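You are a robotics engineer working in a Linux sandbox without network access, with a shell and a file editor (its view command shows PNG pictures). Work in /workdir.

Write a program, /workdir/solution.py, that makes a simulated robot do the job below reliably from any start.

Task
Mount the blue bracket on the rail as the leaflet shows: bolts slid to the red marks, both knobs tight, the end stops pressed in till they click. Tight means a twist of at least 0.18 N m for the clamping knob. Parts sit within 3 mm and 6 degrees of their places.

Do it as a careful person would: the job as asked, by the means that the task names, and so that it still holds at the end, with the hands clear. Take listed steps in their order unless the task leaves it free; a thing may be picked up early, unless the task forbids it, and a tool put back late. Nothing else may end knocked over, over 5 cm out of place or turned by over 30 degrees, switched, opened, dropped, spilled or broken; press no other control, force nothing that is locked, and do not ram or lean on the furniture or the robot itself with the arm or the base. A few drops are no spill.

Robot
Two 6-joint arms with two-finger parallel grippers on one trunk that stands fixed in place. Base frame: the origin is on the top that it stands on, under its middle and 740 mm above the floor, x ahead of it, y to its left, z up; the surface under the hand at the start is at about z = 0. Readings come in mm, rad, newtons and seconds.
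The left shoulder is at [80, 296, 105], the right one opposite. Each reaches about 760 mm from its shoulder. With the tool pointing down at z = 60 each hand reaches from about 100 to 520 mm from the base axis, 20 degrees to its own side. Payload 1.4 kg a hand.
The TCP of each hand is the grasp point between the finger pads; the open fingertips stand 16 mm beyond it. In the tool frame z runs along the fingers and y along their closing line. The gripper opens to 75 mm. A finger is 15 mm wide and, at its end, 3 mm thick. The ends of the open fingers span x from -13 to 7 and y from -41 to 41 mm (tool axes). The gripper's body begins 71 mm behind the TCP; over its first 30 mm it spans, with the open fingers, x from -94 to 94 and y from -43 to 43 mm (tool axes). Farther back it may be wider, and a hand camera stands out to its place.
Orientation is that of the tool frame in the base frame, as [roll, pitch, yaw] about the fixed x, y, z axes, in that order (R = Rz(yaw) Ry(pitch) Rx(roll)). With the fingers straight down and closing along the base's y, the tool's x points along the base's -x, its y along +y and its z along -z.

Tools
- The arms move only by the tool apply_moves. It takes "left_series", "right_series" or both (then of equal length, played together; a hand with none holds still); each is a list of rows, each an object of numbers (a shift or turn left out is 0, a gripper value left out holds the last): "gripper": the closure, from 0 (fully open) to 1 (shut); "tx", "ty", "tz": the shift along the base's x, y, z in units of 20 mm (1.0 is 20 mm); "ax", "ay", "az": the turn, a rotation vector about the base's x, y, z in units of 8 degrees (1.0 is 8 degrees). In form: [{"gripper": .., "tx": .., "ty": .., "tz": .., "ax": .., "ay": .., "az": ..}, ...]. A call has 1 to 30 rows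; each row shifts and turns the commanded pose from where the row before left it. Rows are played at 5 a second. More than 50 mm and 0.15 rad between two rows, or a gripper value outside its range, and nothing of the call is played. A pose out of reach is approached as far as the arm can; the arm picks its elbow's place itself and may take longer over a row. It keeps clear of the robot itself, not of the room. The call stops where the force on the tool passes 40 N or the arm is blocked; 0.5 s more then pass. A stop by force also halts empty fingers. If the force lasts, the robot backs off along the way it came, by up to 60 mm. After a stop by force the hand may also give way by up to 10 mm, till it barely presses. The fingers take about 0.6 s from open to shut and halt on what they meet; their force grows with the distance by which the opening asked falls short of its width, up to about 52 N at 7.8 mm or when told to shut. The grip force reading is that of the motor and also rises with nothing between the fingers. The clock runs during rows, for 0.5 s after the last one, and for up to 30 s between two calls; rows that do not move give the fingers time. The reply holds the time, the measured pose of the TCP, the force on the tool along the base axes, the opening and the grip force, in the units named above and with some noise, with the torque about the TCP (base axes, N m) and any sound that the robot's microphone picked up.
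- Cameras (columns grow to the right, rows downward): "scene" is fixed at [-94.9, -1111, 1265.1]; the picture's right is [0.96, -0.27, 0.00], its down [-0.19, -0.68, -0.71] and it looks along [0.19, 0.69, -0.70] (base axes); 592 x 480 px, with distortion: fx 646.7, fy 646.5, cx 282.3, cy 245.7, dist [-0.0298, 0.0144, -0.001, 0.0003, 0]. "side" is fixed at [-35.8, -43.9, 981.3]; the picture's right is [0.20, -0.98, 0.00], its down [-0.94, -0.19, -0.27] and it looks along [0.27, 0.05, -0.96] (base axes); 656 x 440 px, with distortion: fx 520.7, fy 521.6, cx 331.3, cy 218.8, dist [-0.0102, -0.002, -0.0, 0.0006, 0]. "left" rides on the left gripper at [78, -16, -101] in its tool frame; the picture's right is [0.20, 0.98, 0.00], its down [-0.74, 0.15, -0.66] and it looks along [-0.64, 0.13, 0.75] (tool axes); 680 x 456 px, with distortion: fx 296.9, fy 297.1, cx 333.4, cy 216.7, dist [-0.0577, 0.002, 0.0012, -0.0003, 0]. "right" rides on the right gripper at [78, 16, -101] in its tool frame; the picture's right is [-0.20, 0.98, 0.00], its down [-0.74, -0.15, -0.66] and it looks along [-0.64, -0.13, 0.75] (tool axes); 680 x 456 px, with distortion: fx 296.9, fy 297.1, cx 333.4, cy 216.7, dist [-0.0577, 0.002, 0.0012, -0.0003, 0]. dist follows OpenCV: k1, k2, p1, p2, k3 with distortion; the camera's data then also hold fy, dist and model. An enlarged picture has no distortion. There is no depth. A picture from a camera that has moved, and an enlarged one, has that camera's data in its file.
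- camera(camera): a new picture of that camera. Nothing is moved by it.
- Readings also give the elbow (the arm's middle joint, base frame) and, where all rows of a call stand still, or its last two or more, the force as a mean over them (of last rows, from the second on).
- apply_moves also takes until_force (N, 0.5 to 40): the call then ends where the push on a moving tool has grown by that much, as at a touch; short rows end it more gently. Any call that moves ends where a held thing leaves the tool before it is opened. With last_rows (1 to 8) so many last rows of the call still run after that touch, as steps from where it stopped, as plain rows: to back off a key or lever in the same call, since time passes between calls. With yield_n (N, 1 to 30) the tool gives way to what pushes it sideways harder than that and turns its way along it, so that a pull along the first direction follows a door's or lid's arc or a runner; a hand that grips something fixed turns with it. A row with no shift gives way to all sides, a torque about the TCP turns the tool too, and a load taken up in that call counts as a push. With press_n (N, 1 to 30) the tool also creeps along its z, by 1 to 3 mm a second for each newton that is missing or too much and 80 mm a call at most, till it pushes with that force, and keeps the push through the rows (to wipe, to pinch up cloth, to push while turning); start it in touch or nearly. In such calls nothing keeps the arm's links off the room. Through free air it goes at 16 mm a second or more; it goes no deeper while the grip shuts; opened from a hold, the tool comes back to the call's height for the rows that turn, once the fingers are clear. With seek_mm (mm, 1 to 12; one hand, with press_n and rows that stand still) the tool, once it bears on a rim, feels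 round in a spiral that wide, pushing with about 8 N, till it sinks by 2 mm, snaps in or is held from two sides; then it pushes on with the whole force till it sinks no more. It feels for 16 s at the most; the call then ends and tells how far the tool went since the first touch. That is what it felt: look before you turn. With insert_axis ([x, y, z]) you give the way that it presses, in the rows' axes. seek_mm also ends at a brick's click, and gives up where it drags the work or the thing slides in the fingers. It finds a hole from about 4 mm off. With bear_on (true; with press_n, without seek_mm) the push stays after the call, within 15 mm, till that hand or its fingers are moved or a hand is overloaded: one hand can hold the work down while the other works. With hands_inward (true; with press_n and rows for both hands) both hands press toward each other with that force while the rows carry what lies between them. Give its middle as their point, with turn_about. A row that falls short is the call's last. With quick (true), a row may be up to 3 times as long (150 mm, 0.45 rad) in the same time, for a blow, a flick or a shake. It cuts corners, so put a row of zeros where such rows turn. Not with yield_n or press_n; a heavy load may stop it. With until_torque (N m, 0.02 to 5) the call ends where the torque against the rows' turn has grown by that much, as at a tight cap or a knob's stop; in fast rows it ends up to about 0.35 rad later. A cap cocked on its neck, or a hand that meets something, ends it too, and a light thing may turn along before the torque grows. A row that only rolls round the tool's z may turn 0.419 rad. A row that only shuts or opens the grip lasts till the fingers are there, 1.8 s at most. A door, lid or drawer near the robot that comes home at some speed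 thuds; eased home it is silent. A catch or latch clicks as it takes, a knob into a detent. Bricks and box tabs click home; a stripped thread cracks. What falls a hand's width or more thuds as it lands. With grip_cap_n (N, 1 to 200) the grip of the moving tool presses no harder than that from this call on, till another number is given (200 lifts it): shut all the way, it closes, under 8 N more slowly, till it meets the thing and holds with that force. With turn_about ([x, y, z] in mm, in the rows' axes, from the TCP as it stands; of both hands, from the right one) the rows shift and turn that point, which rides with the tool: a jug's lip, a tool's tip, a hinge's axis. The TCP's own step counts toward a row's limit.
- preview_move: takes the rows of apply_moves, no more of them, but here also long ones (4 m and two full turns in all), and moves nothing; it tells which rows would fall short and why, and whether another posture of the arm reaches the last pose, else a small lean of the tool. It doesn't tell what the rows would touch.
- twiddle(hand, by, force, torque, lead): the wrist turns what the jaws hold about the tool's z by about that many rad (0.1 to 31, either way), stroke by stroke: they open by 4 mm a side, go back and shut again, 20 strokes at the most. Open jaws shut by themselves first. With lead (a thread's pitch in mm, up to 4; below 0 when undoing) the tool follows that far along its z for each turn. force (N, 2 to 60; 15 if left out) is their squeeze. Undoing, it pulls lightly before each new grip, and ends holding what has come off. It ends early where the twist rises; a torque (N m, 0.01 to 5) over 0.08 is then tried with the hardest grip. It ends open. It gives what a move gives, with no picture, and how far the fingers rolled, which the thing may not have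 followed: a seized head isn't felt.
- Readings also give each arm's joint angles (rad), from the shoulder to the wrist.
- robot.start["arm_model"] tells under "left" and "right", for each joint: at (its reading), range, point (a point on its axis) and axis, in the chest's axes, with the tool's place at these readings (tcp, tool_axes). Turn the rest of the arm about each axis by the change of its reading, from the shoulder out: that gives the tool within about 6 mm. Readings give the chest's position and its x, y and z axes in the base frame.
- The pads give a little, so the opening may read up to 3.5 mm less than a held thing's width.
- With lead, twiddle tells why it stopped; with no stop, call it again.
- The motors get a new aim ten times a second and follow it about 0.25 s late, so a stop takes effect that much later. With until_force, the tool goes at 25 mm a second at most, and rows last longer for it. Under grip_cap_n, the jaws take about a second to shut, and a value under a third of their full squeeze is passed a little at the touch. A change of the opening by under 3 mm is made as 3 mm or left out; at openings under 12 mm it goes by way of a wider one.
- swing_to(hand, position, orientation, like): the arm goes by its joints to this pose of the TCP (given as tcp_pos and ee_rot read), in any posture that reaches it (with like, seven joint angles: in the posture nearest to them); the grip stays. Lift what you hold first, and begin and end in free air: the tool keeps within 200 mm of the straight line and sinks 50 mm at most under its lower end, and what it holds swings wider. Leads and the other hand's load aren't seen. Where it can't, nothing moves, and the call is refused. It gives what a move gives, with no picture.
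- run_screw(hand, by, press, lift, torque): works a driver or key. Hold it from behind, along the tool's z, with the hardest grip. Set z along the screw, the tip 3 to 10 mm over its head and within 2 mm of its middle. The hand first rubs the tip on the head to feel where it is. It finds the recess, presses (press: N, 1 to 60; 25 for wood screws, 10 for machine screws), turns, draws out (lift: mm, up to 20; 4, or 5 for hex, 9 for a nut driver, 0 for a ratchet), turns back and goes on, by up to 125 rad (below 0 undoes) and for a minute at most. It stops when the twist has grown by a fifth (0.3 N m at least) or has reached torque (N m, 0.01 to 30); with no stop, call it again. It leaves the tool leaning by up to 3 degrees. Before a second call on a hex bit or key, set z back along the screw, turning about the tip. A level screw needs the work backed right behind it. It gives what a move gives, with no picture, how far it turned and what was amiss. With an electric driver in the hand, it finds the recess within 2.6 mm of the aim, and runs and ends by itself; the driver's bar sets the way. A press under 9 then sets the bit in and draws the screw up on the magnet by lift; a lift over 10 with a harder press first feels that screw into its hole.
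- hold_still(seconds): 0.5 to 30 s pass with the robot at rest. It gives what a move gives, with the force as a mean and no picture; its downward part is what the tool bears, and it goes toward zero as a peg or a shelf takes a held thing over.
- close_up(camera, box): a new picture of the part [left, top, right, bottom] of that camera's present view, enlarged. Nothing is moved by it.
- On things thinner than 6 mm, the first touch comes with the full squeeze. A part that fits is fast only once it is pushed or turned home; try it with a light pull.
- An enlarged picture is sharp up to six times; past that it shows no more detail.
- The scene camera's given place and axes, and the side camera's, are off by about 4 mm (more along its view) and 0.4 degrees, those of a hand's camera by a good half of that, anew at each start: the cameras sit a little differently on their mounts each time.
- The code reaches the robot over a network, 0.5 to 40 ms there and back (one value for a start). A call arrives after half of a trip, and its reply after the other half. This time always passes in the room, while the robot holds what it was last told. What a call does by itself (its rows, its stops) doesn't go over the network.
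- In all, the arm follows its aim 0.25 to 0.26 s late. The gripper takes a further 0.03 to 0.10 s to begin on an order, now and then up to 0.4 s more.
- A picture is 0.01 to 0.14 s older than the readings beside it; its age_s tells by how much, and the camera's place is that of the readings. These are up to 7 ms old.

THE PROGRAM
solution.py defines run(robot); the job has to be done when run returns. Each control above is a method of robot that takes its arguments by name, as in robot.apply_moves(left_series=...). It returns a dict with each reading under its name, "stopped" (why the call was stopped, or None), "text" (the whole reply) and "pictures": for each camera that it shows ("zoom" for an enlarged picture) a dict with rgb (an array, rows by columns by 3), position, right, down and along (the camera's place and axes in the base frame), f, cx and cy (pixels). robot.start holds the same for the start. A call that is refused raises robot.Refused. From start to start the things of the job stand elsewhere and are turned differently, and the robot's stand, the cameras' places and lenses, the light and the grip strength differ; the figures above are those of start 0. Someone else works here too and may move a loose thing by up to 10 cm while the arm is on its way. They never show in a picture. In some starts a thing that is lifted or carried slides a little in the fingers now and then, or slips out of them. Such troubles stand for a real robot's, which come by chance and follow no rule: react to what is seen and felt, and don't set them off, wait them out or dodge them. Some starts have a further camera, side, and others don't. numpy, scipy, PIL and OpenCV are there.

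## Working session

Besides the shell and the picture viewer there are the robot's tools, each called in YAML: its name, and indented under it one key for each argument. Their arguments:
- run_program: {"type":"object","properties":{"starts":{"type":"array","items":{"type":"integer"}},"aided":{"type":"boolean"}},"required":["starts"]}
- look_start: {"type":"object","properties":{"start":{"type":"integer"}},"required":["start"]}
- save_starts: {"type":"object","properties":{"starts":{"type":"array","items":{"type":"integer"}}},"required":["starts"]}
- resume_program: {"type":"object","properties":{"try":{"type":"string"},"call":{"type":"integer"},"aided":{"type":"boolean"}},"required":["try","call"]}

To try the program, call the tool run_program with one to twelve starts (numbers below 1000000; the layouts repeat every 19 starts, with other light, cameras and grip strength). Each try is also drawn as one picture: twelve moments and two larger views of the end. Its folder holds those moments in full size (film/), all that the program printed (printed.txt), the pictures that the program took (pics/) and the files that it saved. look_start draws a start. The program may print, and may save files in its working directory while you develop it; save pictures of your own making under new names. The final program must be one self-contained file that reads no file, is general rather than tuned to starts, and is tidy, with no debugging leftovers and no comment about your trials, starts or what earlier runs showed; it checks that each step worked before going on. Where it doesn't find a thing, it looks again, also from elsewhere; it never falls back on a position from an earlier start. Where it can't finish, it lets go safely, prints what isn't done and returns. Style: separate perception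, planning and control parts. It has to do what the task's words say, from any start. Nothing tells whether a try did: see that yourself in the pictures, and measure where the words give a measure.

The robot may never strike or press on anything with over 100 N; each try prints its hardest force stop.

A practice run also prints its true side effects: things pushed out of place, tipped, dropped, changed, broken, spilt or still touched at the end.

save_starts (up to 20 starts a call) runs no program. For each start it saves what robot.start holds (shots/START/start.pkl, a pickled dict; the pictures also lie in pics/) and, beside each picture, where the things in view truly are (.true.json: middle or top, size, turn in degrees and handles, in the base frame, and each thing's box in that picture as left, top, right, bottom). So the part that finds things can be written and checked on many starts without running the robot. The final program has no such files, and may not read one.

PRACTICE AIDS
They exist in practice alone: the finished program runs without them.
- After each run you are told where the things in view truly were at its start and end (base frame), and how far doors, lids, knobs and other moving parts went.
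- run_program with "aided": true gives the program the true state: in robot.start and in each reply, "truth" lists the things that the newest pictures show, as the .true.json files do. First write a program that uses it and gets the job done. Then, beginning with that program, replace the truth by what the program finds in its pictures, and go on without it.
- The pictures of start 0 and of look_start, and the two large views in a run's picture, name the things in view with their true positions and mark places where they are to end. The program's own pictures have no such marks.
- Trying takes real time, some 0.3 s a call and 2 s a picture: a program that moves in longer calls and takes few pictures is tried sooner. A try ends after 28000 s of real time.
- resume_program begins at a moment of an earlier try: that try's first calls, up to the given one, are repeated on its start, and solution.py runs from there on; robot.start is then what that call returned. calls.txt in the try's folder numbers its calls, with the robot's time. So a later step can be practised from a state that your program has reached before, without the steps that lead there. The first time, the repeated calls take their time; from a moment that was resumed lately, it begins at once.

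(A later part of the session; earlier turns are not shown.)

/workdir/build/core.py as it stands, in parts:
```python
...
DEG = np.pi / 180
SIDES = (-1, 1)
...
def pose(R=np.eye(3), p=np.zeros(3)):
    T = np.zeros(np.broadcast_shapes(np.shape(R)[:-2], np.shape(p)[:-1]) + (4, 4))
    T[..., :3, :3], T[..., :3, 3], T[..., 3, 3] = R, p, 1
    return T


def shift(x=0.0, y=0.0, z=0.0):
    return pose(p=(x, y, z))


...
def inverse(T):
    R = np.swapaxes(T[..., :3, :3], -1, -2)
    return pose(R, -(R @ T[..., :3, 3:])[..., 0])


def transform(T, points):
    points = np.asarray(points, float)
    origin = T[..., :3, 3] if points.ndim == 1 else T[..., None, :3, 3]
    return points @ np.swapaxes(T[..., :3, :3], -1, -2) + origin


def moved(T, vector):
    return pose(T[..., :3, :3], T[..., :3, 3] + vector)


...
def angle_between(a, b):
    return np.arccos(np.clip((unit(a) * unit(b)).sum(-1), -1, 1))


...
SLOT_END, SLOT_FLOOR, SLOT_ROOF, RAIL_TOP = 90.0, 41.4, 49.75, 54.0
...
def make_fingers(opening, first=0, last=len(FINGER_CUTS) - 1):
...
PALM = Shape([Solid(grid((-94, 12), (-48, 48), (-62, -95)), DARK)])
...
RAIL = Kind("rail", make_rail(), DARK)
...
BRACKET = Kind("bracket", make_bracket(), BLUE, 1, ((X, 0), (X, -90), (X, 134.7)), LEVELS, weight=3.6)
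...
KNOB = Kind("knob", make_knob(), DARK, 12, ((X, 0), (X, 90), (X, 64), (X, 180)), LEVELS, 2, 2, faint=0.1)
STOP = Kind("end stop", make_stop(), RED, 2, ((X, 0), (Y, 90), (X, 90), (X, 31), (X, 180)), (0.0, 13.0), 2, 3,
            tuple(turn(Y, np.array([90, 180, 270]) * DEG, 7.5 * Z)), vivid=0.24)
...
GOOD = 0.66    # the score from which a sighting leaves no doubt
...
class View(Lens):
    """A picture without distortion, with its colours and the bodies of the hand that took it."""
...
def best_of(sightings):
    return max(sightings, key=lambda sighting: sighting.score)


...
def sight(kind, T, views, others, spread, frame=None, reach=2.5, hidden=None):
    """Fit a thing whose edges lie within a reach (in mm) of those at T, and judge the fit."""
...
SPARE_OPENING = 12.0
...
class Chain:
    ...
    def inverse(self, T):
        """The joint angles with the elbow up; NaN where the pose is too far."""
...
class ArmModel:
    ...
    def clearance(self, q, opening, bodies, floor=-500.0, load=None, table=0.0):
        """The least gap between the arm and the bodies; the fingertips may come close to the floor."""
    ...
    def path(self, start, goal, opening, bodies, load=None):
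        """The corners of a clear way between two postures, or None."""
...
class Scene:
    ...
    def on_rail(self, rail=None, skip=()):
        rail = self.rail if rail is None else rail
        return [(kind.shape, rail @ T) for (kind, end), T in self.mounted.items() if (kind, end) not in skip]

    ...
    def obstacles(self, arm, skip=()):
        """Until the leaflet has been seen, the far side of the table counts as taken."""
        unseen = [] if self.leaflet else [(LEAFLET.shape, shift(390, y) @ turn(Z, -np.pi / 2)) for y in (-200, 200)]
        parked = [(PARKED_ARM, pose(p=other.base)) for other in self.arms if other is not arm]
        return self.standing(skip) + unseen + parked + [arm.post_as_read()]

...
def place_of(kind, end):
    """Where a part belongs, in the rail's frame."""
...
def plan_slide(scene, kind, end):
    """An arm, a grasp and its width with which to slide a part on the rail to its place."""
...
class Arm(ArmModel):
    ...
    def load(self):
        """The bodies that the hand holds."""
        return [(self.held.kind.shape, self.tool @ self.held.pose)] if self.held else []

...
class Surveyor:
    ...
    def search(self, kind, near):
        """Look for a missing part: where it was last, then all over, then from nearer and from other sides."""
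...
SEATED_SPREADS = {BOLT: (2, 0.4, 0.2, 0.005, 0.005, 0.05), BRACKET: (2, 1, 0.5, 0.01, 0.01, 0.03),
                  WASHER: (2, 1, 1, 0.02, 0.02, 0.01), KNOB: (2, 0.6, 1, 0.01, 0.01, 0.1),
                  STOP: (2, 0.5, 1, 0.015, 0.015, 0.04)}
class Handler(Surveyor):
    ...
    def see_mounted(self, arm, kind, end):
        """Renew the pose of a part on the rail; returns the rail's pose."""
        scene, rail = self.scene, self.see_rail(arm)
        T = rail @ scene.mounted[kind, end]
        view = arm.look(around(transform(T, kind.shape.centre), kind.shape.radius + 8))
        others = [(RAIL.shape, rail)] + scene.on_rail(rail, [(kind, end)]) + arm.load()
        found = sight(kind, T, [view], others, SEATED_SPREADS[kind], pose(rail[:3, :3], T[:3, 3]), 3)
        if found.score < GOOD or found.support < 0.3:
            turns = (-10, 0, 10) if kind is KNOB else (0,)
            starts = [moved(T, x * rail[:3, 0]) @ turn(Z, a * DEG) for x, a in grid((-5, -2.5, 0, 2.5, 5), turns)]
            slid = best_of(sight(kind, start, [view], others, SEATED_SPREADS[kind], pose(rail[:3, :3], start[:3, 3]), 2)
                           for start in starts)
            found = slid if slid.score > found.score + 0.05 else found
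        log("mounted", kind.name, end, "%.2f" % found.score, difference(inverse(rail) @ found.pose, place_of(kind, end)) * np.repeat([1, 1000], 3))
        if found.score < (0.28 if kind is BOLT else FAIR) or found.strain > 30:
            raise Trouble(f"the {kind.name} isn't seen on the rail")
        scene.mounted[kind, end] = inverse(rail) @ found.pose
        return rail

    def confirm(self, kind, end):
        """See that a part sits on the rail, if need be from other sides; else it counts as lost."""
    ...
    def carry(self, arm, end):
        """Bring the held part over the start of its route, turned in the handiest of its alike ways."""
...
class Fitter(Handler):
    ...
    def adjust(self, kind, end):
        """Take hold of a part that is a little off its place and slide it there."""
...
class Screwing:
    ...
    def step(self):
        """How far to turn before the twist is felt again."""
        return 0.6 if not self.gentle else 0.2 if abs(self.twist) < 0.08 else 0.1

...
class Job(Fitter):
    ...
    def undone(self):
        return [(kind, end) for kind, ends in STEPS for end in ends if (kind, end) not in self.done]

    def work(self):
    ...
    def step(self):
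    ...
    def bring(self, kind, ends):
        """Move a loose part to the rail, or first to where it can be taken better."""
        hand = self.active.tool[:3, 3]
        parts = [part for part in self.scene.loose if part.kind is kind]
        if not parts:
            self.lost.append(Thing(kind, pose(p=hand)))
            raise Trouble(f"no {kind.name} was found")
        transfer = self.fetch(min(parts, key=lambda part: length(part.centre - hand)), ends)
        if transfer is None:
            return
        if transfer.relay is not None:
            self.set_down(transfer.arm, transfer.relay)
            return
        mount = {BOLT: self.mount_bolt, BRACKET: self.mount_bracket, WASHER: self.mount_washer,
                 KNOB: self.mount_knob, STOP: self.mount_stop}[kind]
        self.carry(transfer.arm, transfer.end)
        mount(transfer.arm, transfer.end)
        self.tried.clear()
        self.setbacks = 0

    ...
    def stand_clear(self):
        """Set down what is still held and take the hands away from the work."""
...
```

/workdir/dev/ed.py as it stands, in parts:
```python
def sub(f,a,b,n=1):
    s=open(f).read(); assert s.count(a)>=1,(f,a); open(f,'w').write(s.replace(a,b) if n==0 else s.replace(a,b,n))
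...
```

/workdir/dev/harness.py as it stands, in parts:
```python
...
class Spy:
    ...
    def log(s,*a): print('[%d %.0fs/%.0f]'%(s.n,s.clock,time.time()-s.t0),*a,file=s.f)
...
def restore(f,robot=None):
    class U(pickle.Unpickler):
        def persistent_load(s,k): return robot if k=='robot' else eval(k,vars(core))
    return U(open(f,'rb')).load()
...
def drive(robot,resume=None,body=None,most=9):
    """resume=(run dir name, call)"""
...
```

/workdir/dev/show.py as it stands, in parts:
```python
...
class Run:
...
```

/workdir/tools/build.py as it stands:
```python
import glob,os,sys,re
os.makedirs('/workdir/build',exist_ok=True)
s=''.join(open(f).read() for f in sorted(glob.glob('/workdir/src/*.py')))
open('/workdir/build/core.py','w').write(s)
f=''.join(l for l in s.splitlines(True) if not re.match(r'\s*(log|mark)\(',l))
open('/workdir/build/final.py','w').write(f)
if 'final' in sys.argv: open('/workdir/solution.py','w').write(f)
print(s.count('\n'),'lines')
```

View /workdir/tmp/m116.png

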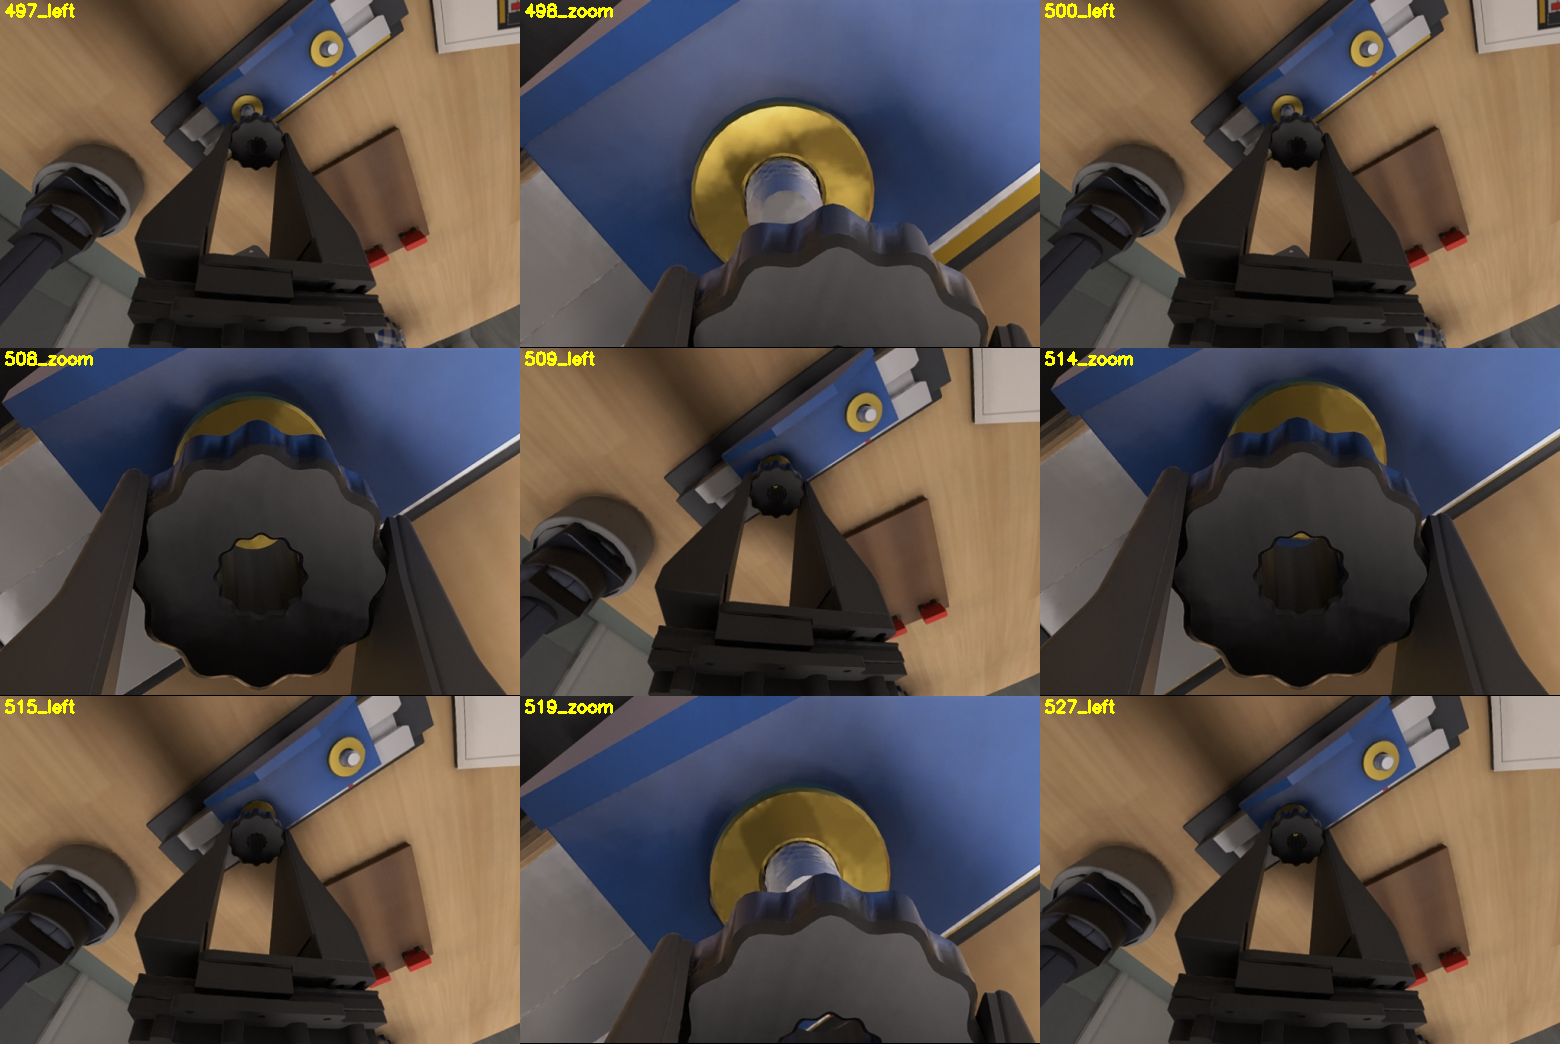

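```bash
cd /workdir; cat > dev/endoff.py <<'EOF'
import sys,glob,re,pickle; sys.path[:0]=['/workdir/dev']
from harness import *
from core import *
def pic(path):
    import json
    d=json.load(open(path[:-4]+'.json')); d['rgb']=cv2.imread(path)[...,::-1]; return d
for run in sorted(sum((glob.glob('/workdir/runs/%s*'%a) for a in sys.argv[1:]),[])):
    try: calls,fits=pickle.load(open(run+'/spy.pkl','rb')); job=restore(run+'/end.pkl')
    except Exception as e: print(run,'no',e); continue
    sc=job.scene; txt=open(run+'/dev.log').read()
    out=' '.join('%s%+d:%.1f'%(k.name[:4],e,(T-place_of(k,e))[0,3]) for (k,e),T in sc.mounted.items() if k in(KNOB,STOP,BRACKET))
    bolts=[(int(m[1]),int(m[2]),float(m[3].split()[0])) for m in re.finditer(r'\[(\d+) [^\]]*\] mounted bolt (-?\d) \S+ \[\s*([^\]]*)\]',txt)]
    done=[int(m[1]) for m in re.finditer(r'\[(\d+) [^\]]*\] DONE bracket',txt)]
    drag=max([abs(x) for n,e,x in bolts if done and n>done[0]],default=0)
    views={f[1]:f for f in fits if f[0]=='view'}
    rails=[f for f in fits if f[0]=='fit' and f[3]=='RAIL' and f[5]>0.4 and done and f[1][0]>done[0]]
    xs=[]
    for f in rails[-60::4]:
        n=f[1][0]; v=views[n]; path=glob.glob(run+'/pics/%03d_%s.png'%(n,v[2]))
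        if not path: continue
        view=View(pic(path[0]),v[3],v[4],[(make_fingers(round(v[5],1)),v[6]),(PALM,v[6])]); rail=f[4]
        oth=[(RAIL.shape,rail)]+[(KNOB.shape,rail@place_of(KNOB,e)) for e in SIDES]
        b=best_of(sight(BRACKET,rail@shift(x,0,RAIL_TOP),[view],oth,(2,1,.5,.01,.01,.03),pose(rail[:3,:3],transform(rail,(x,0,RAIL_TOP))),3) for x in(-3,0,3))
        if b.support>0.45: xs.append((inverse(rail)@b.pose)[0,3])
    print(run[14:],out,'| bolt drag %.1f | bracket end %.1f (sd %.1f n %d)'%(drag,np.median(xs) if xs else np.nan,np.std(xs) if xs else np.nan,len(xs)),'adjusts',txt.count('short'),flush=True)
EOF
timeout 570 python dev/endoff.py 036 034 030 2>&1 | tail -40
```

```text
030_start39 brac+0:-0.4 knob+1:-1.3 knob-1:0.7 end -1:0.3 end +1:0.7 | bolt drag 1.7 | bracket end 0.5 (sd 3.7 n 3) adjusts 4
030_start41 brac+0:0.5 knob-1:0.2 knob+1:-0.6 end -1:0.3 end +1:0.1 | bolt drag 0.5 | bracket end nan (sd nan n 0) adjusts 2
030_start42 brac+0:-0.5 knob+1:-0.8 knob-1:0.2 end +1:0.1 end -1:-0.7 | bolt drag 4.4 | bracket end -1.6 (sd 0.0 n 1) adjusts 5
030_start43 brac+0:0.5 knob+1:0.7 knob-1:1.4 end -1:0.3 end +1:-0.0 | bolt drag 3.6 | bracket end -3.5 (sd 0.0 n 1) adjusts 5
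030_start44 brac+0:0.9 knob+1:0.6 knob-1:1.4 end +1:0.2 end -1:-0.7 | bolt drag 1.1 | bracket end nan (sd nan n 0) adjusts 5
030_start45 brac+0:1.0 knob-1:0.9 knob+1:0.7 end +1:-0.3 end -1:0.2 | bolt drag 2.7 | bracket end -2.2 (sd 0.2 n 2) adjusts 4
030_start46 brac+0:0.1 knob+1:1.4 knob-1:0.4 end +1:0.3 end -1:0.3 | bolt drag 0.7 | bracket end -0.8 (sd 0.0 n 1) adjusts 4
030_start47 brac+0:0.1 knob-1:0.1 knob+1:0.6 end -1:0.5 end +1:-0.2 | bolt drag 3.0 | bracket end 3.3 (sd 0.0 n 1) adjusts 7
030_start48 brac+0:0.3 knob+1:0.5 knob-1:1.2 end +1:0.1 end -1:-1.1 | bolt drag 0.7 | bracket end nan (sd nan n 0) adjusts 4
030_start49 brac+0:0.8 knob-1:0.2 knob+1:-0.2 end -1:-0.6 end +1:0.1 | bolt drag 4.0 | bracket end -1.8 (sd 1.2 n 2) adjusts 4
030_start50 brac+0:0.5 knob+1:-0.4 knob-1:-1.3 end +1:-0.3 end -1:-0.6 | bolt drag 0.4 | bracket end nan (sd nan n 0) adjusts 2
030_start56  | bolt drag 0.0 | bracket end nan (sd nan n 0) adjusts 2
034_start72 brac+0:-0.5 knob-1:-1.2 knob+1:0.2 end +1:-0.1 end -1:0.2 | bolt drag 3.9 | bracket end -1.8 (sd 1.4 n 2) adjusts 4
034_start73 brac+0:0.6 knob+1:0.6 knob-1:0.4 end +1:0.8 end -1:0.2 | bolt drag 1.4 | bracket end nan (sd nan n 0) adjusts 3
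034_start74 brac+0:0.1 knob-1:1.3 knob+1:0.0 end +1:0.7 end -1:0.5 | bolt drag 0.9 | bracket end nan (sd nan n 0) adjusts 8
034_start77 brac+0:-0.4 knob+1:0.8 knob-1:-1.0 end -1:0.3 end +1:0.6 | bolt drag 0.6 | bracket end -0.2 (sd 0.0 n 1) adjusts 10
034_start78 brac+0:0.8 knob-1:0.6 knob+1:-0.6 end -1:-0.4 end +1:0.1 | bolt drag 2.9 | bracket end 2.0 (sd 0.0 n 1) adjusts 4
034_start83 brac+0:0.2 knob+1:0.1 knob-1:1.4 end +1:0.1 end -1:0.4 | bolt drag 1.6 | bracket end nan (sd nan n 0) adjusts 7
034_start84 brac+0:-0.5 knob-1:0.7 knob+1:0.4 end +1:-0.1 end -1:0.3 | bolt drag 4.3 | bracket end 0.1 (sd 0.0 n 1) adjusts 5
034_start86 brac+0:-0.6 knob+1:0.7 knob-1:-0.6 end +1:0.5 end -1:-0.6 | bolt drag 3.9 | bracket end 1.1 (sd 1.4 n 2) adjusts 5
034_start89 brac+0:-0.0 knob-1:1.1 knob+1:-1.1 end -1:0.3 end +1:-0.2 | bolt drag 3.4 | bracket end nan (sd nan n 0) adjusts 4
034_start91  | bolt drag 0.0 | bracket end nan (sd nan n 0) adjusts 1
034_start93 brac+0:0.7 knob-1:-0.5 knob+1:0.2 end +1:0.6 end -1:0.3 | bolt drag 1.3 | bracket end nan (sd nan n 0) adjusts 6
034_start96 brac+0:0.6 knob+1:-0.2 knob-1:0.5 end -1:0.3 end +1:0.8 | bolt drag 0.4 | bracket end 1.1 (sd 1.0 n 2) adjusts 6
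036_start101 brac+0:1.1 knob+1:-1.3 knob-1:-1.3 end +1:0.0 end -1:-0.8 | bolt drag 1.4 | bracket end 0.7 (sd 0.0 n 1) adjusts 2
036_start102 brac+0:0.3 knob+1:-0.1 knob-1:-0.9 end +1:0.6 end -1:0.1 | bolt drag 0.7 | bracket end nan (sd nan n 0) adjusts 8
036_start103 brac+0:-0.1 knob-1:-0.2 knob+1:-0.6 end +1:-0.2 end -1:0.4 | bolt drag 0.6 | bracket end -0.7 (sd 0.5 n 3) adjusts 4
036_start104 brac+0:0.1 knob-1:1.1 knob+1:0.8 end -1:0.3 end +1:-0.3 | bolt drag 3.9 | bracket end -1.9 (sd 0.9 n 2) adjusts 6
036_start105 brac+0:-0.5 knob+1:0.8 knob-1:-0.1 end +1:0.1 end -1:-0.2 | bolt drag 1.1 | bracket end -0.8 (sd 0.0 n 1) adjusts 4
036_start108 brac+0:0.6 knob-1:-0.7 knob+1:-0.4 end -1:0.1 end +1:-0.2 | bolt drag 2.1 | bracket end -1.6 (sd 0.0 n 1) adjusts 4
036_start110 brac+0:0.6 knob-1:-0.1 knob+1:-0.5 end +1:0.5 end -1:0.0 | bolt drag 7.6 | bracket end nan (sd nan n 0) adjusts 6
036_start112 brac+0:-1.2 knob+1:-0.5 knob-1:0.1 end +1:-0.1 end -1:0.4 | bolt drag 1.7 | bracket end -3.5 (sd 0.2 n 2) adjusts 13
036_start113 brac+0:-0.2 knob-1:-0.3 knob+1:0.2 end -1:-0.2 end +1:0.3 | bolt drag 0.5 | bracket end -2.0 (sd 0.0 n 1) adjusts 4
036_start115 brac+0:-0.7 knob+1:0.5 knob-1:-1.2 end -1:0.3 end +1:0.8 | bolt drag 0.5 | bracket end -0.3 (sd 0.0 n 1) adjusts 5
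036_start129 brac+0:-0.1 knob-1:0.6 knob+1:-0.5 end +1:0.5 end -1:0.4 | bolt drag 7.4 | bracket end nan (sd nan n 0) adjusts 8
036_start97 brac+0:0.1 knob-1:0.3 knob+1:0.7 end -1:-0.2 end +1:0.7 | bolt drag 3.3 | bracket end -2.3 (sd 0.0 n 1) adjusts 10
```

```bash
cd /workdir; cat dev/show.py; cat dev/ed.py; cat dev/brief.sh
```

```text
"""python dev/show.py RUN out.png [pic numbers | kind names]: draws logged fits"""
import sys,glob,json,os,pickle; sys.path.insert(0,'/workdir/dev')
from harness import *
from core import *
SH={n:(getattr(core,n).shape if hasattr(core,n) else BOARDS[int(n[-1])].shape) for n in NAMES.values()}
@lru_cache(None)
def woodof(d,side): return wood_chroma(dict(rgb=cv2.imread(d+'/pics/000_%s.png'%side)[...,::-1]))
class Run:
    def __init__(s,r):
        s.d=sorted(glob.glob(f'/workdir/runs/{r}*'),key=len)[0]; s.calls,s.fits=pickle.load(open(s.d+'/spy.pkl','rb'))
        files=sorted((f for f in glob.glob(s.d+'/pics/*.png') if not os.path.basename(f).startswith('000_')),key=lambda f:int(os.path.basename(f).split('_')[0]))
        cams=[c[0] for c in s.calls if c[1] in('camera','close_up')]
        s.file=dict(zip(cams[::-1],files[::-1])); s.views={f[1]:f for f in s.fits if f[0]=='view'}
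    def pic(s,n):
        f=s.file[n]; c=json.load(open(f[:-4]+'.json')); c['rgb']=cv2.imread(f)[...,::-1].copy(); return c
    def view(s,n):
        _,_,side,P,wood,opening,tool,reading=s.views[n][:8]
        if len(wood)<3: wood=woodof(s.d,side)
        v=View(s.pic(n),P,wood,[(make_fingers(round(opening,1)),tool),(PALM,tool)]); v.n=n; v.tool=tool; v.opening=opening; v.side=side; v.reading=reading; return v
    def shape(s,nm,n): return SH.get(nm) or make_fingers(round(s.views[n][5],1),0,4)
    def others(s,f): return [(s.shape(a,f[1][0]),T) for a,T in f[8] if a]
def draw(v,items,others=(),im=None,col=(0,255,0),hand=True):
    im=np.clip(v.image,0,255).astype(np.uint8)[...,::-1].copy() if im is None else im
    h=v.hand
    if not hand: v.hand=[]
    for sh,T in items:
        o=Outline(sh,T,v,list(others),3,spacing=3)
        for x,y in np.rint(o.pixels).astype(int): im[y,x]=col
    v.hand=h
    return im
def tile(ims,out,cols=2,w=680):
    ims=[cv2.resize(i,(w,int(w*456/680)),interpolation=cv2.INTER_AREA) for i in ims]
    while len(ims)%cols: ims.append(ims[0]*0)
    cv2.imwrite(out,np.vstack([np.hstack(ims[i:i+cols]) for i in range(0,len(ims),cols)]))
if __name__=='__main__':
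    r=Run(sys.argv[1]); sel=sys.argv[3:]; ims=[]
    ns=[n for n in r.views if str(n) in sel or any(f[0]=='fit' and f[1][0]==n and f[3] in sel for f in r.fits)]
    for n in ns:
        v=r.view(n); im=draw(v,v.hand[:1],col=(255,0,255),hand=False); txt=str(n)
        last={}
        for f in r.fits:
            if f[0]=='fit' and f[1][0]==n: 
                if f[3] not in last or f[2]=='settled' or f[5]+0.4*f[6]-0.005*min(f[7],16)>last[f[3]][5]+0.4*last[f[3]][6]-0.005*min(last[f[3]][7],16): last[f[3]]=f
        for f in last.values():
            im=draw(v,[(r.shape(f[3],n),f[4])],r.others(f),im,hand=f[3]!='FINGERS'); txt+=' %s %.2f/%.2f'%(f[3][:4],f[5],f[6])
        cv2.putText(im,txt,(4,20),0,0.65,(0,255,255),2); ims.append(im)
    c=1 if len(ims)==1 else 2 if len(ims)<=6 else 3 if len(ims)<=12 else 4
    tile(ims,sys.argv[2],c,[680,680,520,420][c-1]); print(ns)
def sub(f,a,b,n=1):
    s=open(f).read(); assert s.count(a)>=1,(f,a); open(f,'w').write(s.replace(a,b) if n==0 else s.replace(a,b,n))
def cut(f,a,b,new):
    "replace from marker a up to marker b (None: the end)"
    s=open(f).read(); i=s.index(a); j=len(s) if b is None else s.index(b,i+1); open(f,'w').write(s[:i]+new+s[j:])
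A,B,C,D,Ec,F,G=['/workdir/src/'+x for x in('a_geometry.py','b_shapes.py','c_perception.py','d_planning.py','e_control.py','f_survey.py','g_job.py')]
#!/bin/bash
# brief.sh RUN from to : log without fits
awk -v a=$2 -v b=$3 '{n=substr($1,2)+0} n>=a && n<=b' /workdir/runs/$1/dev.log | grep -v "    sight\|    reach \[\|  turn \|    fit \|aim \[\|STEP\|width \|at grasp${4:+\|$4}" | sed 's/s\/[0-9]*\]/]/; s/  */ /g' | cut -c1-140
```

```bash
cd /workdir; cat > dev/endoff.py <<'EOF'
import sys,glob,re,pickle; sys.path[:0]=['/workdir/dev']
from show import *
for run in sorted(sum((glob.glob('/workdir/runs/%s*'%a) for a in sys.argv[1:]),[])):
    try: r=Run(run[14:]); txt=open(run+'/dev.log').read()
    except Exception as e: print(run,'no',e); continue
    done=[int(m[1]) for m in re.finditer(r'\[(\d+) [^\]]*\] DONE bracket',txt)]
    knobs=[int(m[1]) for m in re.finditer(r'\[(\d+) [^\]]*\] DONE knob',txt)]
    washers=[int(m[1]) for m in re.finditer(r'\[(\d+) [^\]]*\] DONE washer',txt)]
    turning=[int(m[1]) for m in re.finditer(r'\[(\d+) [^\]]*\] turning ',txt)]
    if len(knobs)<2: continue
    rails=[f for f in r.fits if f[0]=='fit' and f[3]=='RAIL' and f[5]>0.4]
    def meas(a,b,k=3):
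        xs=[]
        for f in [f for f in rails if a<f[1][0]<=b][-k:]:
            view=r.view(f[1][0]); rail=f[4]
            oth=[(RAIL.shape,rail)]+[(KNOB.shape,rail@place_of(KNOB,e)) for e in SIDES]
            b_=best_of(sight(BRACKET,rail@shift(x,0,RAIL_TOP),[view],oth,(2,1,.5,.01,.01,.03),pose(rail[:3,:3],transform(rail,(x,0,RAIL_TOP))),3) for x in(-3,0,3))
            if b_.support>0.4: xs.append((inverse(rail)@b_.pose)[0,3])
        return '%5.1f(%.1f,%d)'%(np.median(xs) if xs else np.nan,np.std(xs) if xs else np.nan,len(xs))
    t0=turning[0]
    print(run[14:].ljust(13),'washers',meas(done[0],washers[-1]),'started',meas(t0,t0+20),'mid',meas(t0,(t0+knobs[0])//2),'tight1',meas(t0,knobs[0]),'tight2',meas(knobs[0],knobs[1]),flush=True)
EOF
timeout 575 python dev/endoff.py 036 034 2>&1 | tail -40
```

```text
034_start72   washers  -1.0(0.1,3) started  -1.0(0.1,3) mid  -1.0(0.0,3) tight1  -1.0(0.0,3) tight2  -0.5(0.2,3)
034_start73   washers   0.6(0.0,2) started   1.0(0.3,3) mid   0.7(0.5,3) tight1   0.3(0.1,2) tight2   0.6(0.1,2)
034_start74   washers  -0.5(0.0,3) started  -0.5(0.1,3) mid  -0.5(0.0,3) tight1  -0.4(0.1,3) tight2  -0.3(0.1,3)
034_start77   washers   0.0(0.1,3) started  -0.2(0.1,3) mid   0.1(0.7,3) tight1  -0.8(0.5,2) tight2  -0.0(0.1,3)
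034_start78   washers   0.1(0.1,3) started   0.2(0.1,3) mid   0.3(0.1,3) tight1   0.2(0.0,3) tight2   0.9(0.4,3)
034_start83   washers  -0.7(0.0,2) started  -0.9(0.2,3) mid  -0.5(0.2,3) tight1  -0.7(0.2,3) tight2  -0.9(0.3,3)
034_start84   washers   0.4(0.1,3) started  -0.4(0.0,3) mid  -0.5(0.0,3) tight1  -1.2(0.3,3) tight2  -0.6(0.1,3)
034_start86   washers  -0.5(0.0,3) started  -0.5(0.0,3) mid  -0.7(0.2,3) tight1  -0.6(0.1,3) tight2  -0.8(0.1,3)
034_start89   washers   nan(nan,0) started   0.0(0.1,3) mid   0.0(0.1,3) tight1   0.3(0.1,3) tight2   0.3(0.9,3)
034_start93   washers   0.5(0.0,2) started   0.3(0.1,3) mid   0.3(0.1,3) tight1   0.3(0.1,3) tight2   0.2(0.1,3)
034_start96   washers   0.7(0.0,3) started   1.2(0.1,3) mid   1.2(0.2,3) tight1   0.8(0.1,3) tight2   0.8(0.0,3)
036_start101  washers   1.6(0.2,3) started   2.2(0.1,3) mid   2.3(0.0,3) tight1   2.2(0.0,3) tight2   2.4(0.4,3)
036_start102  washers  -0.2(0.0,3) started  -0.0(0.2,3) mid   0.1(0.0,3) tight1   0.1(0.3,3) tight2  -0.5(0.0,3)
036_start103  washers   0.5(0.0,3) started   0.5(0.0,3) mid   0.5(0.0,3) tight1   0.5(0.0,3) tight2   0.4(0.1,3)
036_start104  washers   0.5(0.0,3) started   0.1(0.1,3) mid   0.1(0.0,3) tight1   0.1(0.2,3) tight2   1.2(0.3,3)
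036_start105  washers  -1.2(0.1,3) started  -1.4(0.1,3) mid  -1.5(0.0,3) tight1  -1.4(0.1,3) tight2  -1.3(0.1,3)
036_start108  washers   0.7(0.0,3) started   0.7(0.0,3) mid   0.7(0.1,3) tight1   0.7(0.1,3) tight2   0.4(1.4,3)
036_start110  washers  -0.2(0.0,2) started  -0.1(0.2,3) mid  -0.0(0.0,3) tight1   0.0(0.0,3) tight2   1.2(0.7,3)
036_start112  washers  -1.3(0.1,3) started  -0.8(0.1,3) mid  -1.0(0.0,3) tight1  -1.5(0.2,3) tight2  -1.3(0.1,3)
036_start113  washers  -0.7(0.1,3) started  -0.9(0.1,3) mid  -0.8(0.0,3) tight1  -0.8(0.1,3) tight2  -0.7(0.1,3)
036_start115  washers  -0.4(0.1,3) started  -0.3(0.2,3) mid  -0.1(0.3,3) tight1   0.0(0.3,3) tight2  -0.4(0.1,3)
036_start129  washers  -0.5(0.1,3) started  -0.7(0.1,3) mid  -0.9(0.1,3) tight1  -0.8(0.1,3) tight2  -0.4(0.0,3)
036_start97   washers  -0.1(0.2,3) started  -1.0(0.1,3) mid  -0.7(0.0,3) tight1  -0.8(0.2,3) tight2  -0.8(0.2,3)
```

```bash
cd /workdir; cat > dev/brk2.py <<'EOF'
"""would see_mounted find a shifted bracket? (believed pose shifted instead); and can the slide be planned with a knob on?"""
import sys,glob,re,pickle; sys.path[:0]=['/workdir/dev']
from show import *
for run in sorted(sum((glob.glob('/workdir/runs/%s*'%a) for a in sys.argv[1:]),[])):
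    try: r=Run(run[14:]); txt=open(run+'/dev.log').read()
    except Exception as e: continue
    turning=[int(m[1]) for m in re.finditer(r'\[(\d+) [^\]]*\] turning ',txt)]
    if not turning: continue
    steps=sorted(int(re.search(r'step(\d+)',f)[1]) for f in glob.glob(run+'/step*.pkl'))
    n0=max(s for s in steps if s<=turning[0]); job=restore(run+'/step%d.pkl'%n0); sc=job.scene
    plans=[]
    for x in(-3.5,3.5):
        sc.mounted[BRACKET,0]=shift(x,0,RAIL_TOP)
        try:
            arm,g,w=plan_slide(sc,BRACKET,0); T=sc.rail@sc.mounted[BRACKET,0]@g
            gap=arm.clearance(arm.chain.inverse(T),w+SPARE_OPENING,sc.obstacles(arm,[(BRACKET,0)]))
            plans.append('%s lean %2.0f gap %.1f'%(arm.side[0],angle_between(T[:3,2],-Z)/DEG,gap))
        except Trouble as e: plans.append('NONE')
    f=[f for f in r.fits if f[0]=='fit' and f[3]=='RAIL' and f[1][0]>n0][0]; view=r.view(f[1][0]); rail=f[4]
    oth=[(RAIL.shape,rail)]+sc.on_rail(rail,[(BRACKET,0)]); out=[]
    S=lambda T,reach:sight(BRACKET,T,[view],oth,SEATED_SPREADS[BRACKET],pose(rail[:3,:3],T[:3,3]),reach)
    for x in(0,-3.5,3.5):
        T=rail@shift(x,0,RAIL_TOP); a=S(T,3); b=best_of(S(moved(T,d*rail[:3,0]),2) for d in(-5,-2.5,0,2.5,5))
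        out.append('%4.1f(%.2f)/%4.1f(%.2f)'%((inverse(rail)@a.pose)[0,3],a.score,(inverse(rail)@b.pose)[0,3],b.score))
    print(run[14:].ljust(13),n0,' '.join(out),plans,flush=True)
EOF
timeout 575 python dev/brk2.py 036 034 030 2>&1 | tail -40; grep -c "mounted bracket" runs/03[046]*/dev.log | awk -F: '$2>1'
```

```text
030_start39   538 -1.1(0.98)/-1.2(0.98) -1.3(0.98)/-1.3(0.98) -1.1(0.93)/-1.2(0.98) ['l lean  8 gap 8.8', 'l lean  8 gap 6.1']
030_start41   622  0.2(0.93)/ 0.2(0.94)  0.1(0.91)/ 0.3(0.94)  0.4(0.92)/ 0.3(0.94) ['l lean  0 gap 12.0', 'l lean  8 gap 15.8']
030_start42   409 -1.0(1.02)/-1.0(1.02) -1.1(1.02)/-1.1(1.02)  4.5(0.77)/-1.1(1.02) ['r lean  8 gap 14.4', 'r lean  8 gap 10.4']
030_start43   385 -0.2(1.03)/-0.2(1.04) -0.3(1.02)/-0.2(1.04) -0.2(1.02)/-0.2(1.03) ['l lean  8 gap 8.8', 'r lean  0 gap 14.4']
030_start44   483  1.5(0.87)/ 1.5(0.88)  1.2(0.79)/ 1.5(0.88)  1.6(0.86)/ 1.5(0.87) ['r lean  8 gap 15.3', 'r lean  8 gap 10.5']
030_start45   544  1.1(0.59)/ 1.1(0.60) -2.0(0.40)/ 1.1(0.59)  1.2(0.59)/ 1.2(0.60) ['l lean  8 gap 10.5', 'l lean  8 gap 15.9']
030_start46   465  0.6(0.93)/ 0.6(0.93)  0.4(0.89)/ 0.6(0.93)  0.7(0.90)/ 0.6(0.93) ['l lean  8 gap 14.7', 'l lean  8 gap 10.5']
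030_start47   447  0.2(0.93)/ 0.2(0.93) -0.1(0.91)/ 0.3(0.93)  0.4(0.92)/ 0.2(0.93) ['l lean  0 gap 10.7', 'l lean  0 gap 15.6']
030_start48   401  0.4(1.06)/ 0.4(1.06) -2.9(0.97)/ 0.5(1.06)  1.0(1.04)/ 0.5(1.06) ['r lean  0 gap 17.5', 'r lean  0 gap 12.0']
030_start49   443  0.5(0.65)/ 0.5(0.65)  0.1(0.61)/ 0.6(0.65)  0.7(0.65)/ 0.6(0.65) ['l lean  0 gap 12.1', 'l lean  0 gap 17.5']
030_start50   384  1.2(0.99)/ 1.3(0.99)  0.4(0.90)/ 1.3(0.99)  1.3(0.98)/ 1.3(0.99) ['l lean  8 gap 14.9', 'l lean  8 gap 10.4']
034_start72   557 -1.3(1.02)/-1.3(1.02) -1.4(1.01)/-1.4(1.02)  3.0(0.66)/-1.4(1.02) ['l lean  0 gap 14.8', 'l lean  0 gap 19.8']
034_start73   404  0.3(0.92)/ 0.3(0.92)  0.2(0.90)/ 0.4(0.92)  0.5(0.90)/ 0.4(0.91) ['l lean  8 gap 8.8', 'l lean  8 gap 6.3']
034_start74   453 -0.5(0.87)/-0.6(0.88) -2.3(0.73)/-0.6(0.88)  1.7(0.62)/-0.6(0.88) ['l lean  8 gap 10.5', 'l lean  8 gap 16.2']
034_start77   522  0.1(0.99)/ 0.1(1.00)  0.1(0.97)/ 0.1(0.99)  0.2(0.98)/ 0.1(0.99) ['l lean  0 gap 5.8', 'l lean  8 gap 4.6']
034_start78   445 -0.1(0.96)/-0.1(0.96) -0.2(0.93)/-0.1(0.96)  3.2(0.82)/-0.1(0.96) ['l lean  8 gap 9.9', 'l lean  8 gap 13.0']
034_start83   423 -0.7(0.96)/-0.7(0.95) -0.8(0.96)/-0.7(0.95) -0.6(0.92)/-0.7(0.95) ['l lean  8 gap 8.8', 'r lean  0 gap 5.8']
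034_start84   449 -0.6(1.01)/-0.6(1.01) -0.6(1.00)/-0.6(1.01)  4.6(0.68)/-0.6(1.01) ['r lean  7 gap 18.5', 'r lean  0 gap 21.7']
034_start86   407 -0.3(0.94)/-0.3(0.94) -0.9(0.93)/-0.3(0.94)  2.5(0.85)/-0.5(0.94) ['r lean  0 gap 16.7', 'r lean  0 gap 11.4']
034_start89   497  0.1(0.84)/ 0.0(0.84) -1.6(0.72)/ 0.1(0.84)  2.2(0.68)/ 0.1(0.84) ['l lean  0 gap 11.7', 'l lean  0 gap 17.2']
034_start93   427  0.1(0.91)/ 0.1(0.91) -1.9(0.73)/ 0.1(0.91)  2.4(0.66)/ 0.0(0.91) ['l lean  8 gap 11.7', 'l lean  8 gap 16.2']
034_start96   482  0.6(0.91)/ 0.6(0.91)  0.3(0.86)/ 0.6(0.91)  0.7(0.90)/ 0.6(0.91) ['l lean  0 gap 5.8', 'l lean  0 gap 5.1']
036_start101  440  2.2(0.99)/ 2.2(1.01) -3.6(0.77)/ 2.2(1.00)  2.3(1.00)/ 2.2(1.00) ['r lean  8 gap 15.0', 'r lean  8 gap 10.3']
036_start102  509 -0.4(0.95)/-0.4(0.95) -0.6(0.93)/-0.5(0.96)  1.7(0.78)/-0.5(0.95) ['r lean  0 gap 5.8', 'r lean  8 gap 10.4']
036_start103  385  0.4(1.01)/ 0.4(1.01) -2.8(0.68)/ 0.4(1.01)  0.5(0.99)/ 0.4(1.01) ['r lean  7 gap 15.5', 'r lean  0 gap 18.1']
036_start104  392  0.3(0.92)/ 0.3(0.93)  0.2(0.90)/ 0.3(0.93)  0.4(0.92)/ 0.3(0.93) ['l lean  0 gap 11.2', 'l lean  0 gap 16.8']
036_start105  381 -1.1(1.03)/-1.5(1.05) -1.7(1.03)/-1.3(1.05)  2.2(0.97)/-1.3(1.05) ['r lean  0 gap 18.0', 'r lean  0 gap 12.7']
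036_start108  512  0.8(0.84)/ 0.9(0.84) -1.1(0.70)/ 0.8(0.84)  2.8(0.69)/ 0.8(0.84) ['l lean  0 gap 11.5', 'l lean  0 gap 17.0']
036_start110  624 -0.1(1.01)/-0.1(1.01) -0.2(0.98)/-0.1(1.00) -0.0(0.99)/-0.1(1.00) ['l lean  0 gap 11.7', 'l lean  0 gap 17.5']
036_start112  722 -1.4(0.97)/-1.4(0.97) -1.5(0.95)/-1.4(0.96) -1.1(0.89)/-1.4(0.96) ['l lean  8 gap 8.9', 'r lean  0 gap 5.8']
036_start113  431 -0.7(0.84)/-0.7(0.84) -0.8(0.81)/-0.8(0.83)  0.5(0.72)/-0.8(0.84) ['r lean  8 gap 11.1', 'r lean  8 gap 16.1']
036_start115  483 -0.7(0.90)/-0.6(0.90) -0.8(0.89)/-0.7(0.90) -0.4(0.87)/-0.7(0.90) ['l lean  8 gap 8.8', 'l lean  8 gap 5.6']
036_start129  581 -0.9(0.98)/-0.9(0.98) -1.0(0.97)/-0.8(0.97)  3.5(0.54)/-0.8(0.98) ['l lean  0 gap 11.3', 'l lean  0 gap 16.2']
036_start97   484 -0.6(0.86)/-0.6(0.86) -0.9(0.84)/-0.7(0.86)  2.7(0.79)/-0.8(0.86) ['l lean  8 gap 10.5', 'l lean  8 gap 15.2']
runs/036_start110/dev.log:4
```

```bash
cd /workdir; cp -r src tmp/src037; python - <<'EOF'
import sys; sys.path.insert(0,'dev')
from ed import *
sub(G,'''        if found.score < GOOD or found.support < 0.3:
            turns =''','''        long = kind is BRACKET   # most of its edges fit wherever it has slid to
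        if long or found.score < GOOD or found.support < 0.3:
            turns =''')
sub(G,'''found = slid if slid.score > found.score + 0.05 else found
        log("mounted"''','''found = slid if long or slid.score > found.score + 0.05 else found
        log("mounted"''')
sub(G,'''        self.carry(transfer.arm, transfer.end)
        mount(''','''        self.carry(transfer.arm, transfer.end)
        if kind is KNOB and len(ends) == KNOB.count:
            self.done.discard((BRACKET, 0))   # it can be dragged until the first knob clamps it, so it is checked anew
        mount(''')
EOF
python tools/build.py; diff -r src tmp/src037; awk 'length>120' src/*.py
cat > solution.py <<'EOF'
import sys; sys.path.insert(0,'/workdir/dev')
from harness import *
from core import *
def body(job,spy):
    job.done.discard((BRACKET,0))
    for k in range(8):
        if any(kind is KNOB for kind,_ in job.done): break
        try: job.step()
        except Trouble as e: spy.log('TROUBLE',e); job.troubled=True
    job.confirm(BRACKET,0); job.stand_clear()
def run(robot):
    drive(robot,resume=('036_start101',440),body=body)
EOF
```

```text
2527 lines
diff -r src/g_job.py tmp/src037/g_job.py
147,148c147
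<         long = kind is BRACKET   # most of its edges fit wherever it has slid to
<         if long or found.score < GOOD or found.support < 0.3:
---
>         if found.score < GOOD or found.support < 0.3:
153c152
<             found = slid if long or slid.score > found.score + 0.05 else found
---
>             found = slid if slid.score > found.score + 0.05 else found
534,535d532
<         if kind is KNOB and len(ends) == KNOB.count:
<             self.done.discard((BRACKET, 0))   # it can be dragged until the first knob clamps it, so it is checked anew
        log("calibrated", misfit, len(sightings), [arm.offsets * 1000 for arm in self.arms], [arm.slack * 1000 for arm in self.arms])
                log("plan", part.kind.name, arm.side, "%.1f" % transfer.cost, "end", transfer.end, "lean %.0f" % (angle_between(hover[:3, 2], -Z) / DEG), hover[:3, 3], transfer.opening, None if transfer.relay is None else transfer.relay[:3, 3])
        log("held", "%.2f" % found.score, difference(inverse(arm.tool) @ found.pose, arm.held.pose) * np.repeat([1, 1000], 3))
        log("mounted", kind.name, end, "%.2f" % found.score, difference(inverse(rail) @ found.pose, place_of(kind, end)) * np.repeat([1, 1000], 3))
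            log("  push", now[:3, 3] - goal[:3, 3] * (0, 1, 1), difference(now, goal)[3:] * 1000, "extra %.1f aside %.1f" % (extra, aside), arm.wrench[:3])
                log("  turn", "%.0f" % ((screw.angle - start) / DEG), np.round(now[:3, 3] - (end * MARK, 0, 0), 1).tolist(), "aim %.1f trim %.1f twist %.2f" % (aims[-1] - end * MARK, trim, arm.wrench[5]), arm.opening)
```

resume_program:
  try: "036_start101"
  call: 440

```text
start 101: the program ran to its end; ended at 1223 s after 301 calls; force stops 0; side effects: none; picture: runs/038_start101/film.png
truly, at the start (base frame, mm): slotted rail middle [268.0, -78.0, 27.0], turned 149.0 degrees; angle bracket middle [332.0, -296.0, 35.0], turned -134.0 degrees; short slot bolt middle [247.0, 306.0, 6.0], turned -49.0 degrees; gold washer middle [236.0, 180.0, 23.0], turned -74.0 degrees; short slot bolt middle [202.0, 232.0, 28.0], turned -101.0 degrees; gold washer middle [255.0, 113.0, 23.0], turned -74.0 degrees; clamping knob middle [225.0, -271.0, 24.0], turned -90.0 degrees; end stop middle [237.0, -415.0, 24.0], turned -90.0 degrees; clamping knob middle [227.0, -354.0, 24.0], turned -81.0 degrees; end stop middle [297.0, -415.0, 24.0], turned -90.0 degrees; bracket board middle [265.0, -340.0, 10.0], turned -90.0 degrees; short bolt board middle [268.0, 179.0, 12.0], turned -74.0 degrees; rail leaflet middle [555.0, -87.0, 133.0], turned -84.0 degrees
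truly, at the end (base frame, mm): slotted rail middle [268.0, -78.0, 27.0], turned 149.0 degrees; angle bracket middle [265.0, -83.0, 77.0], turned 149.0 degrees; short slot bolt middle [237.0, -60.0, 59.0], turned 145.0 degrees; gold washer middle [301.0, -98.0, 61.0], turned -126.0 degrees; short slot bolt middle [301.0, -98.0, 58.0], turned -31.0 degrees; gold washer middle [237.0, -59.0, 61.0], turned 83.0 degrees; clamping knob middle [237.0, -60.0, 75.0], turned 50.0 degrees; end stop middle [237.0, -415.0, 24.0], turned -90.0 degrees; clamping knob middle [227.0, -354.0, 24.0], turned -81.0 degrees; end stop middle [297.0, -415.0, 24.0], turned -90.0 degrees; blue cloth middle [135.0, -782.0, 20.0], its own corners [[141.0, -662.0, 1.0], [179.0, -774.0, 3.0], [58.0, -840.0, 1.0], [79.0, -715.0, 1.0]], 29% lying open; bracket board middle [265.0, -340.0, 10.0], turned -90.0 degrees; short bolt board middle [268.0, 179.0, 12.0], turned -74.0 degrees
```

```bash
cd /workdir; bash dev/brief.sh 038_start101 440 490; grep "mounted bracket\|DONE\|TROUBLE" runs/038_start101/dev.log | cut -c1-150
```

```text
[442 0] mounted bracket 0 1.01 [ 2.4 -0. -0.2 9.4 2.3 1.7]
[446 845] mounted bracket 0 1.01 [ 1.4 -0.1 -0.6 2.8 -3. -2.1]
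[450 850] mounted bracket 0 0.97 [ 1.4 -0.2 -0.7 3.1 0.1 -3.1]
[455 855] held 1.00 [ 0.5 0.1 0.2 -4.5 9.2 2. ]
[455 855] short -1.2791601886433688
[456 856] push [ 1.2 -0.2 -0.4] [-3.3 1.4 6.3] extra 0.8 aside 0.1 [ 2.3 3.7 -1.2]
[457 857] push [-0.3 -0.6 -0.2] [-3.4 -0.5 1.5] extra 0.6 aside 0.5 [ 0. 0.9 -0.5]
[460 858] held 0.99 [ 0.1 -0.2 0.2 3.8 -0.9 0.1]
[460 858] short 0.5734664460772261
[465 863] mounted bracket 0 1.06 [ 0. -0.1 -0.3 4.6 1.5 -0.5]
[465 863] DONE bracket 0
[467 863] mounted knob 1 0.87 [ -2. -0.1 7.9 1.5 3.4 776.1]
[467 863] turning right -29.999999999999996 -130.0
[471 871] mounted knob 1 0.81 [ -1.3 0.1 7.5 -2.2 2.3 770.4]
[475 876] mounted knob 1 0.84 [ -1.8 0. 8. -0.8 0.3 770.8]
[478 879] mounted knob 1 0.86 [ -1.7 0. 8.1 -0.3 -1.5 772.2]
[481 881] mounted knob 1 0.89 [ -1.5 -0. 8. -0.9 -2.2 769.5]
[484 883] mounted knob 1 0.86 [ -1.6 -0. 8. -0.4 -2.3 769.2]
[442 0s/2] mounted bracket 0 1.01 [ 2.4 -0.  -0.2  9.4  2.3  1.7]
[446 845s/11] mounted bracket 0 1.01 [ 1.4 -0.1 -0.6  2.8 -3.  -2.1]
[450 850s/18] mounted bracket 0 0.97 [ 1.4 -0.2 -0.7  3.1  0.1 -3.1]
[465 863s/59] mounted bracket 0 1.06 [ 0.  -0.1 -0.3  4.6  1.5 -0.5]
[465 863s/59] DONE bracket 0
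[737 1216s/941] DONE knob 1
[739 1216s/943] mounted bracket 0 1.03 [ 0.4 -0.3 -0.3  6.8  1.5 -0.7]
```

```bash
cd /workdir; cat > dev/t_drag.py <<'EOF'
import sys,os; sys.path.insert(0,'/workdir/dev')
from harness import *
from core import *
def body(job,spy):
    real,mount,did=core.place_of,job.mount_knob,[]
    sign=1 if int(os.getcwd().split('start')[-1])%2 else -1
    def mount_knob(arm,end):
        mount(arm,end)
        if did: return
        did.append(1); job.confirm(KNOB,end); believed=dict(job.scene.mounted)
        core.place_of=lambda kind,e: moved(real(kind,e),3.5*sign*X) if kind is BRACKET else real(kind,e)
        spy.log('TEST displacing',sign)
        try: job.adjust(BRACKET,0)
        finally: core.place_of=real; job.scene.mounted.update(believed); spy.log('TEST displaced')
    job.mount_knob=mount_knob
    core.mark=lambda job: spy.log('STEP',[(k.name,e) for k,e in job.undone()][:1])
    job.work(); job.stand_clear(); spy.log('END undone',[(k.name,e) for k,e in job.undone()]); print('undone',[(k.name,e) for k,e in job.undone()])
def run(robot):
    drive(robot,body=body)
EOF
cp dev/t_drag.py solution.py
```

```text
(no output)
```

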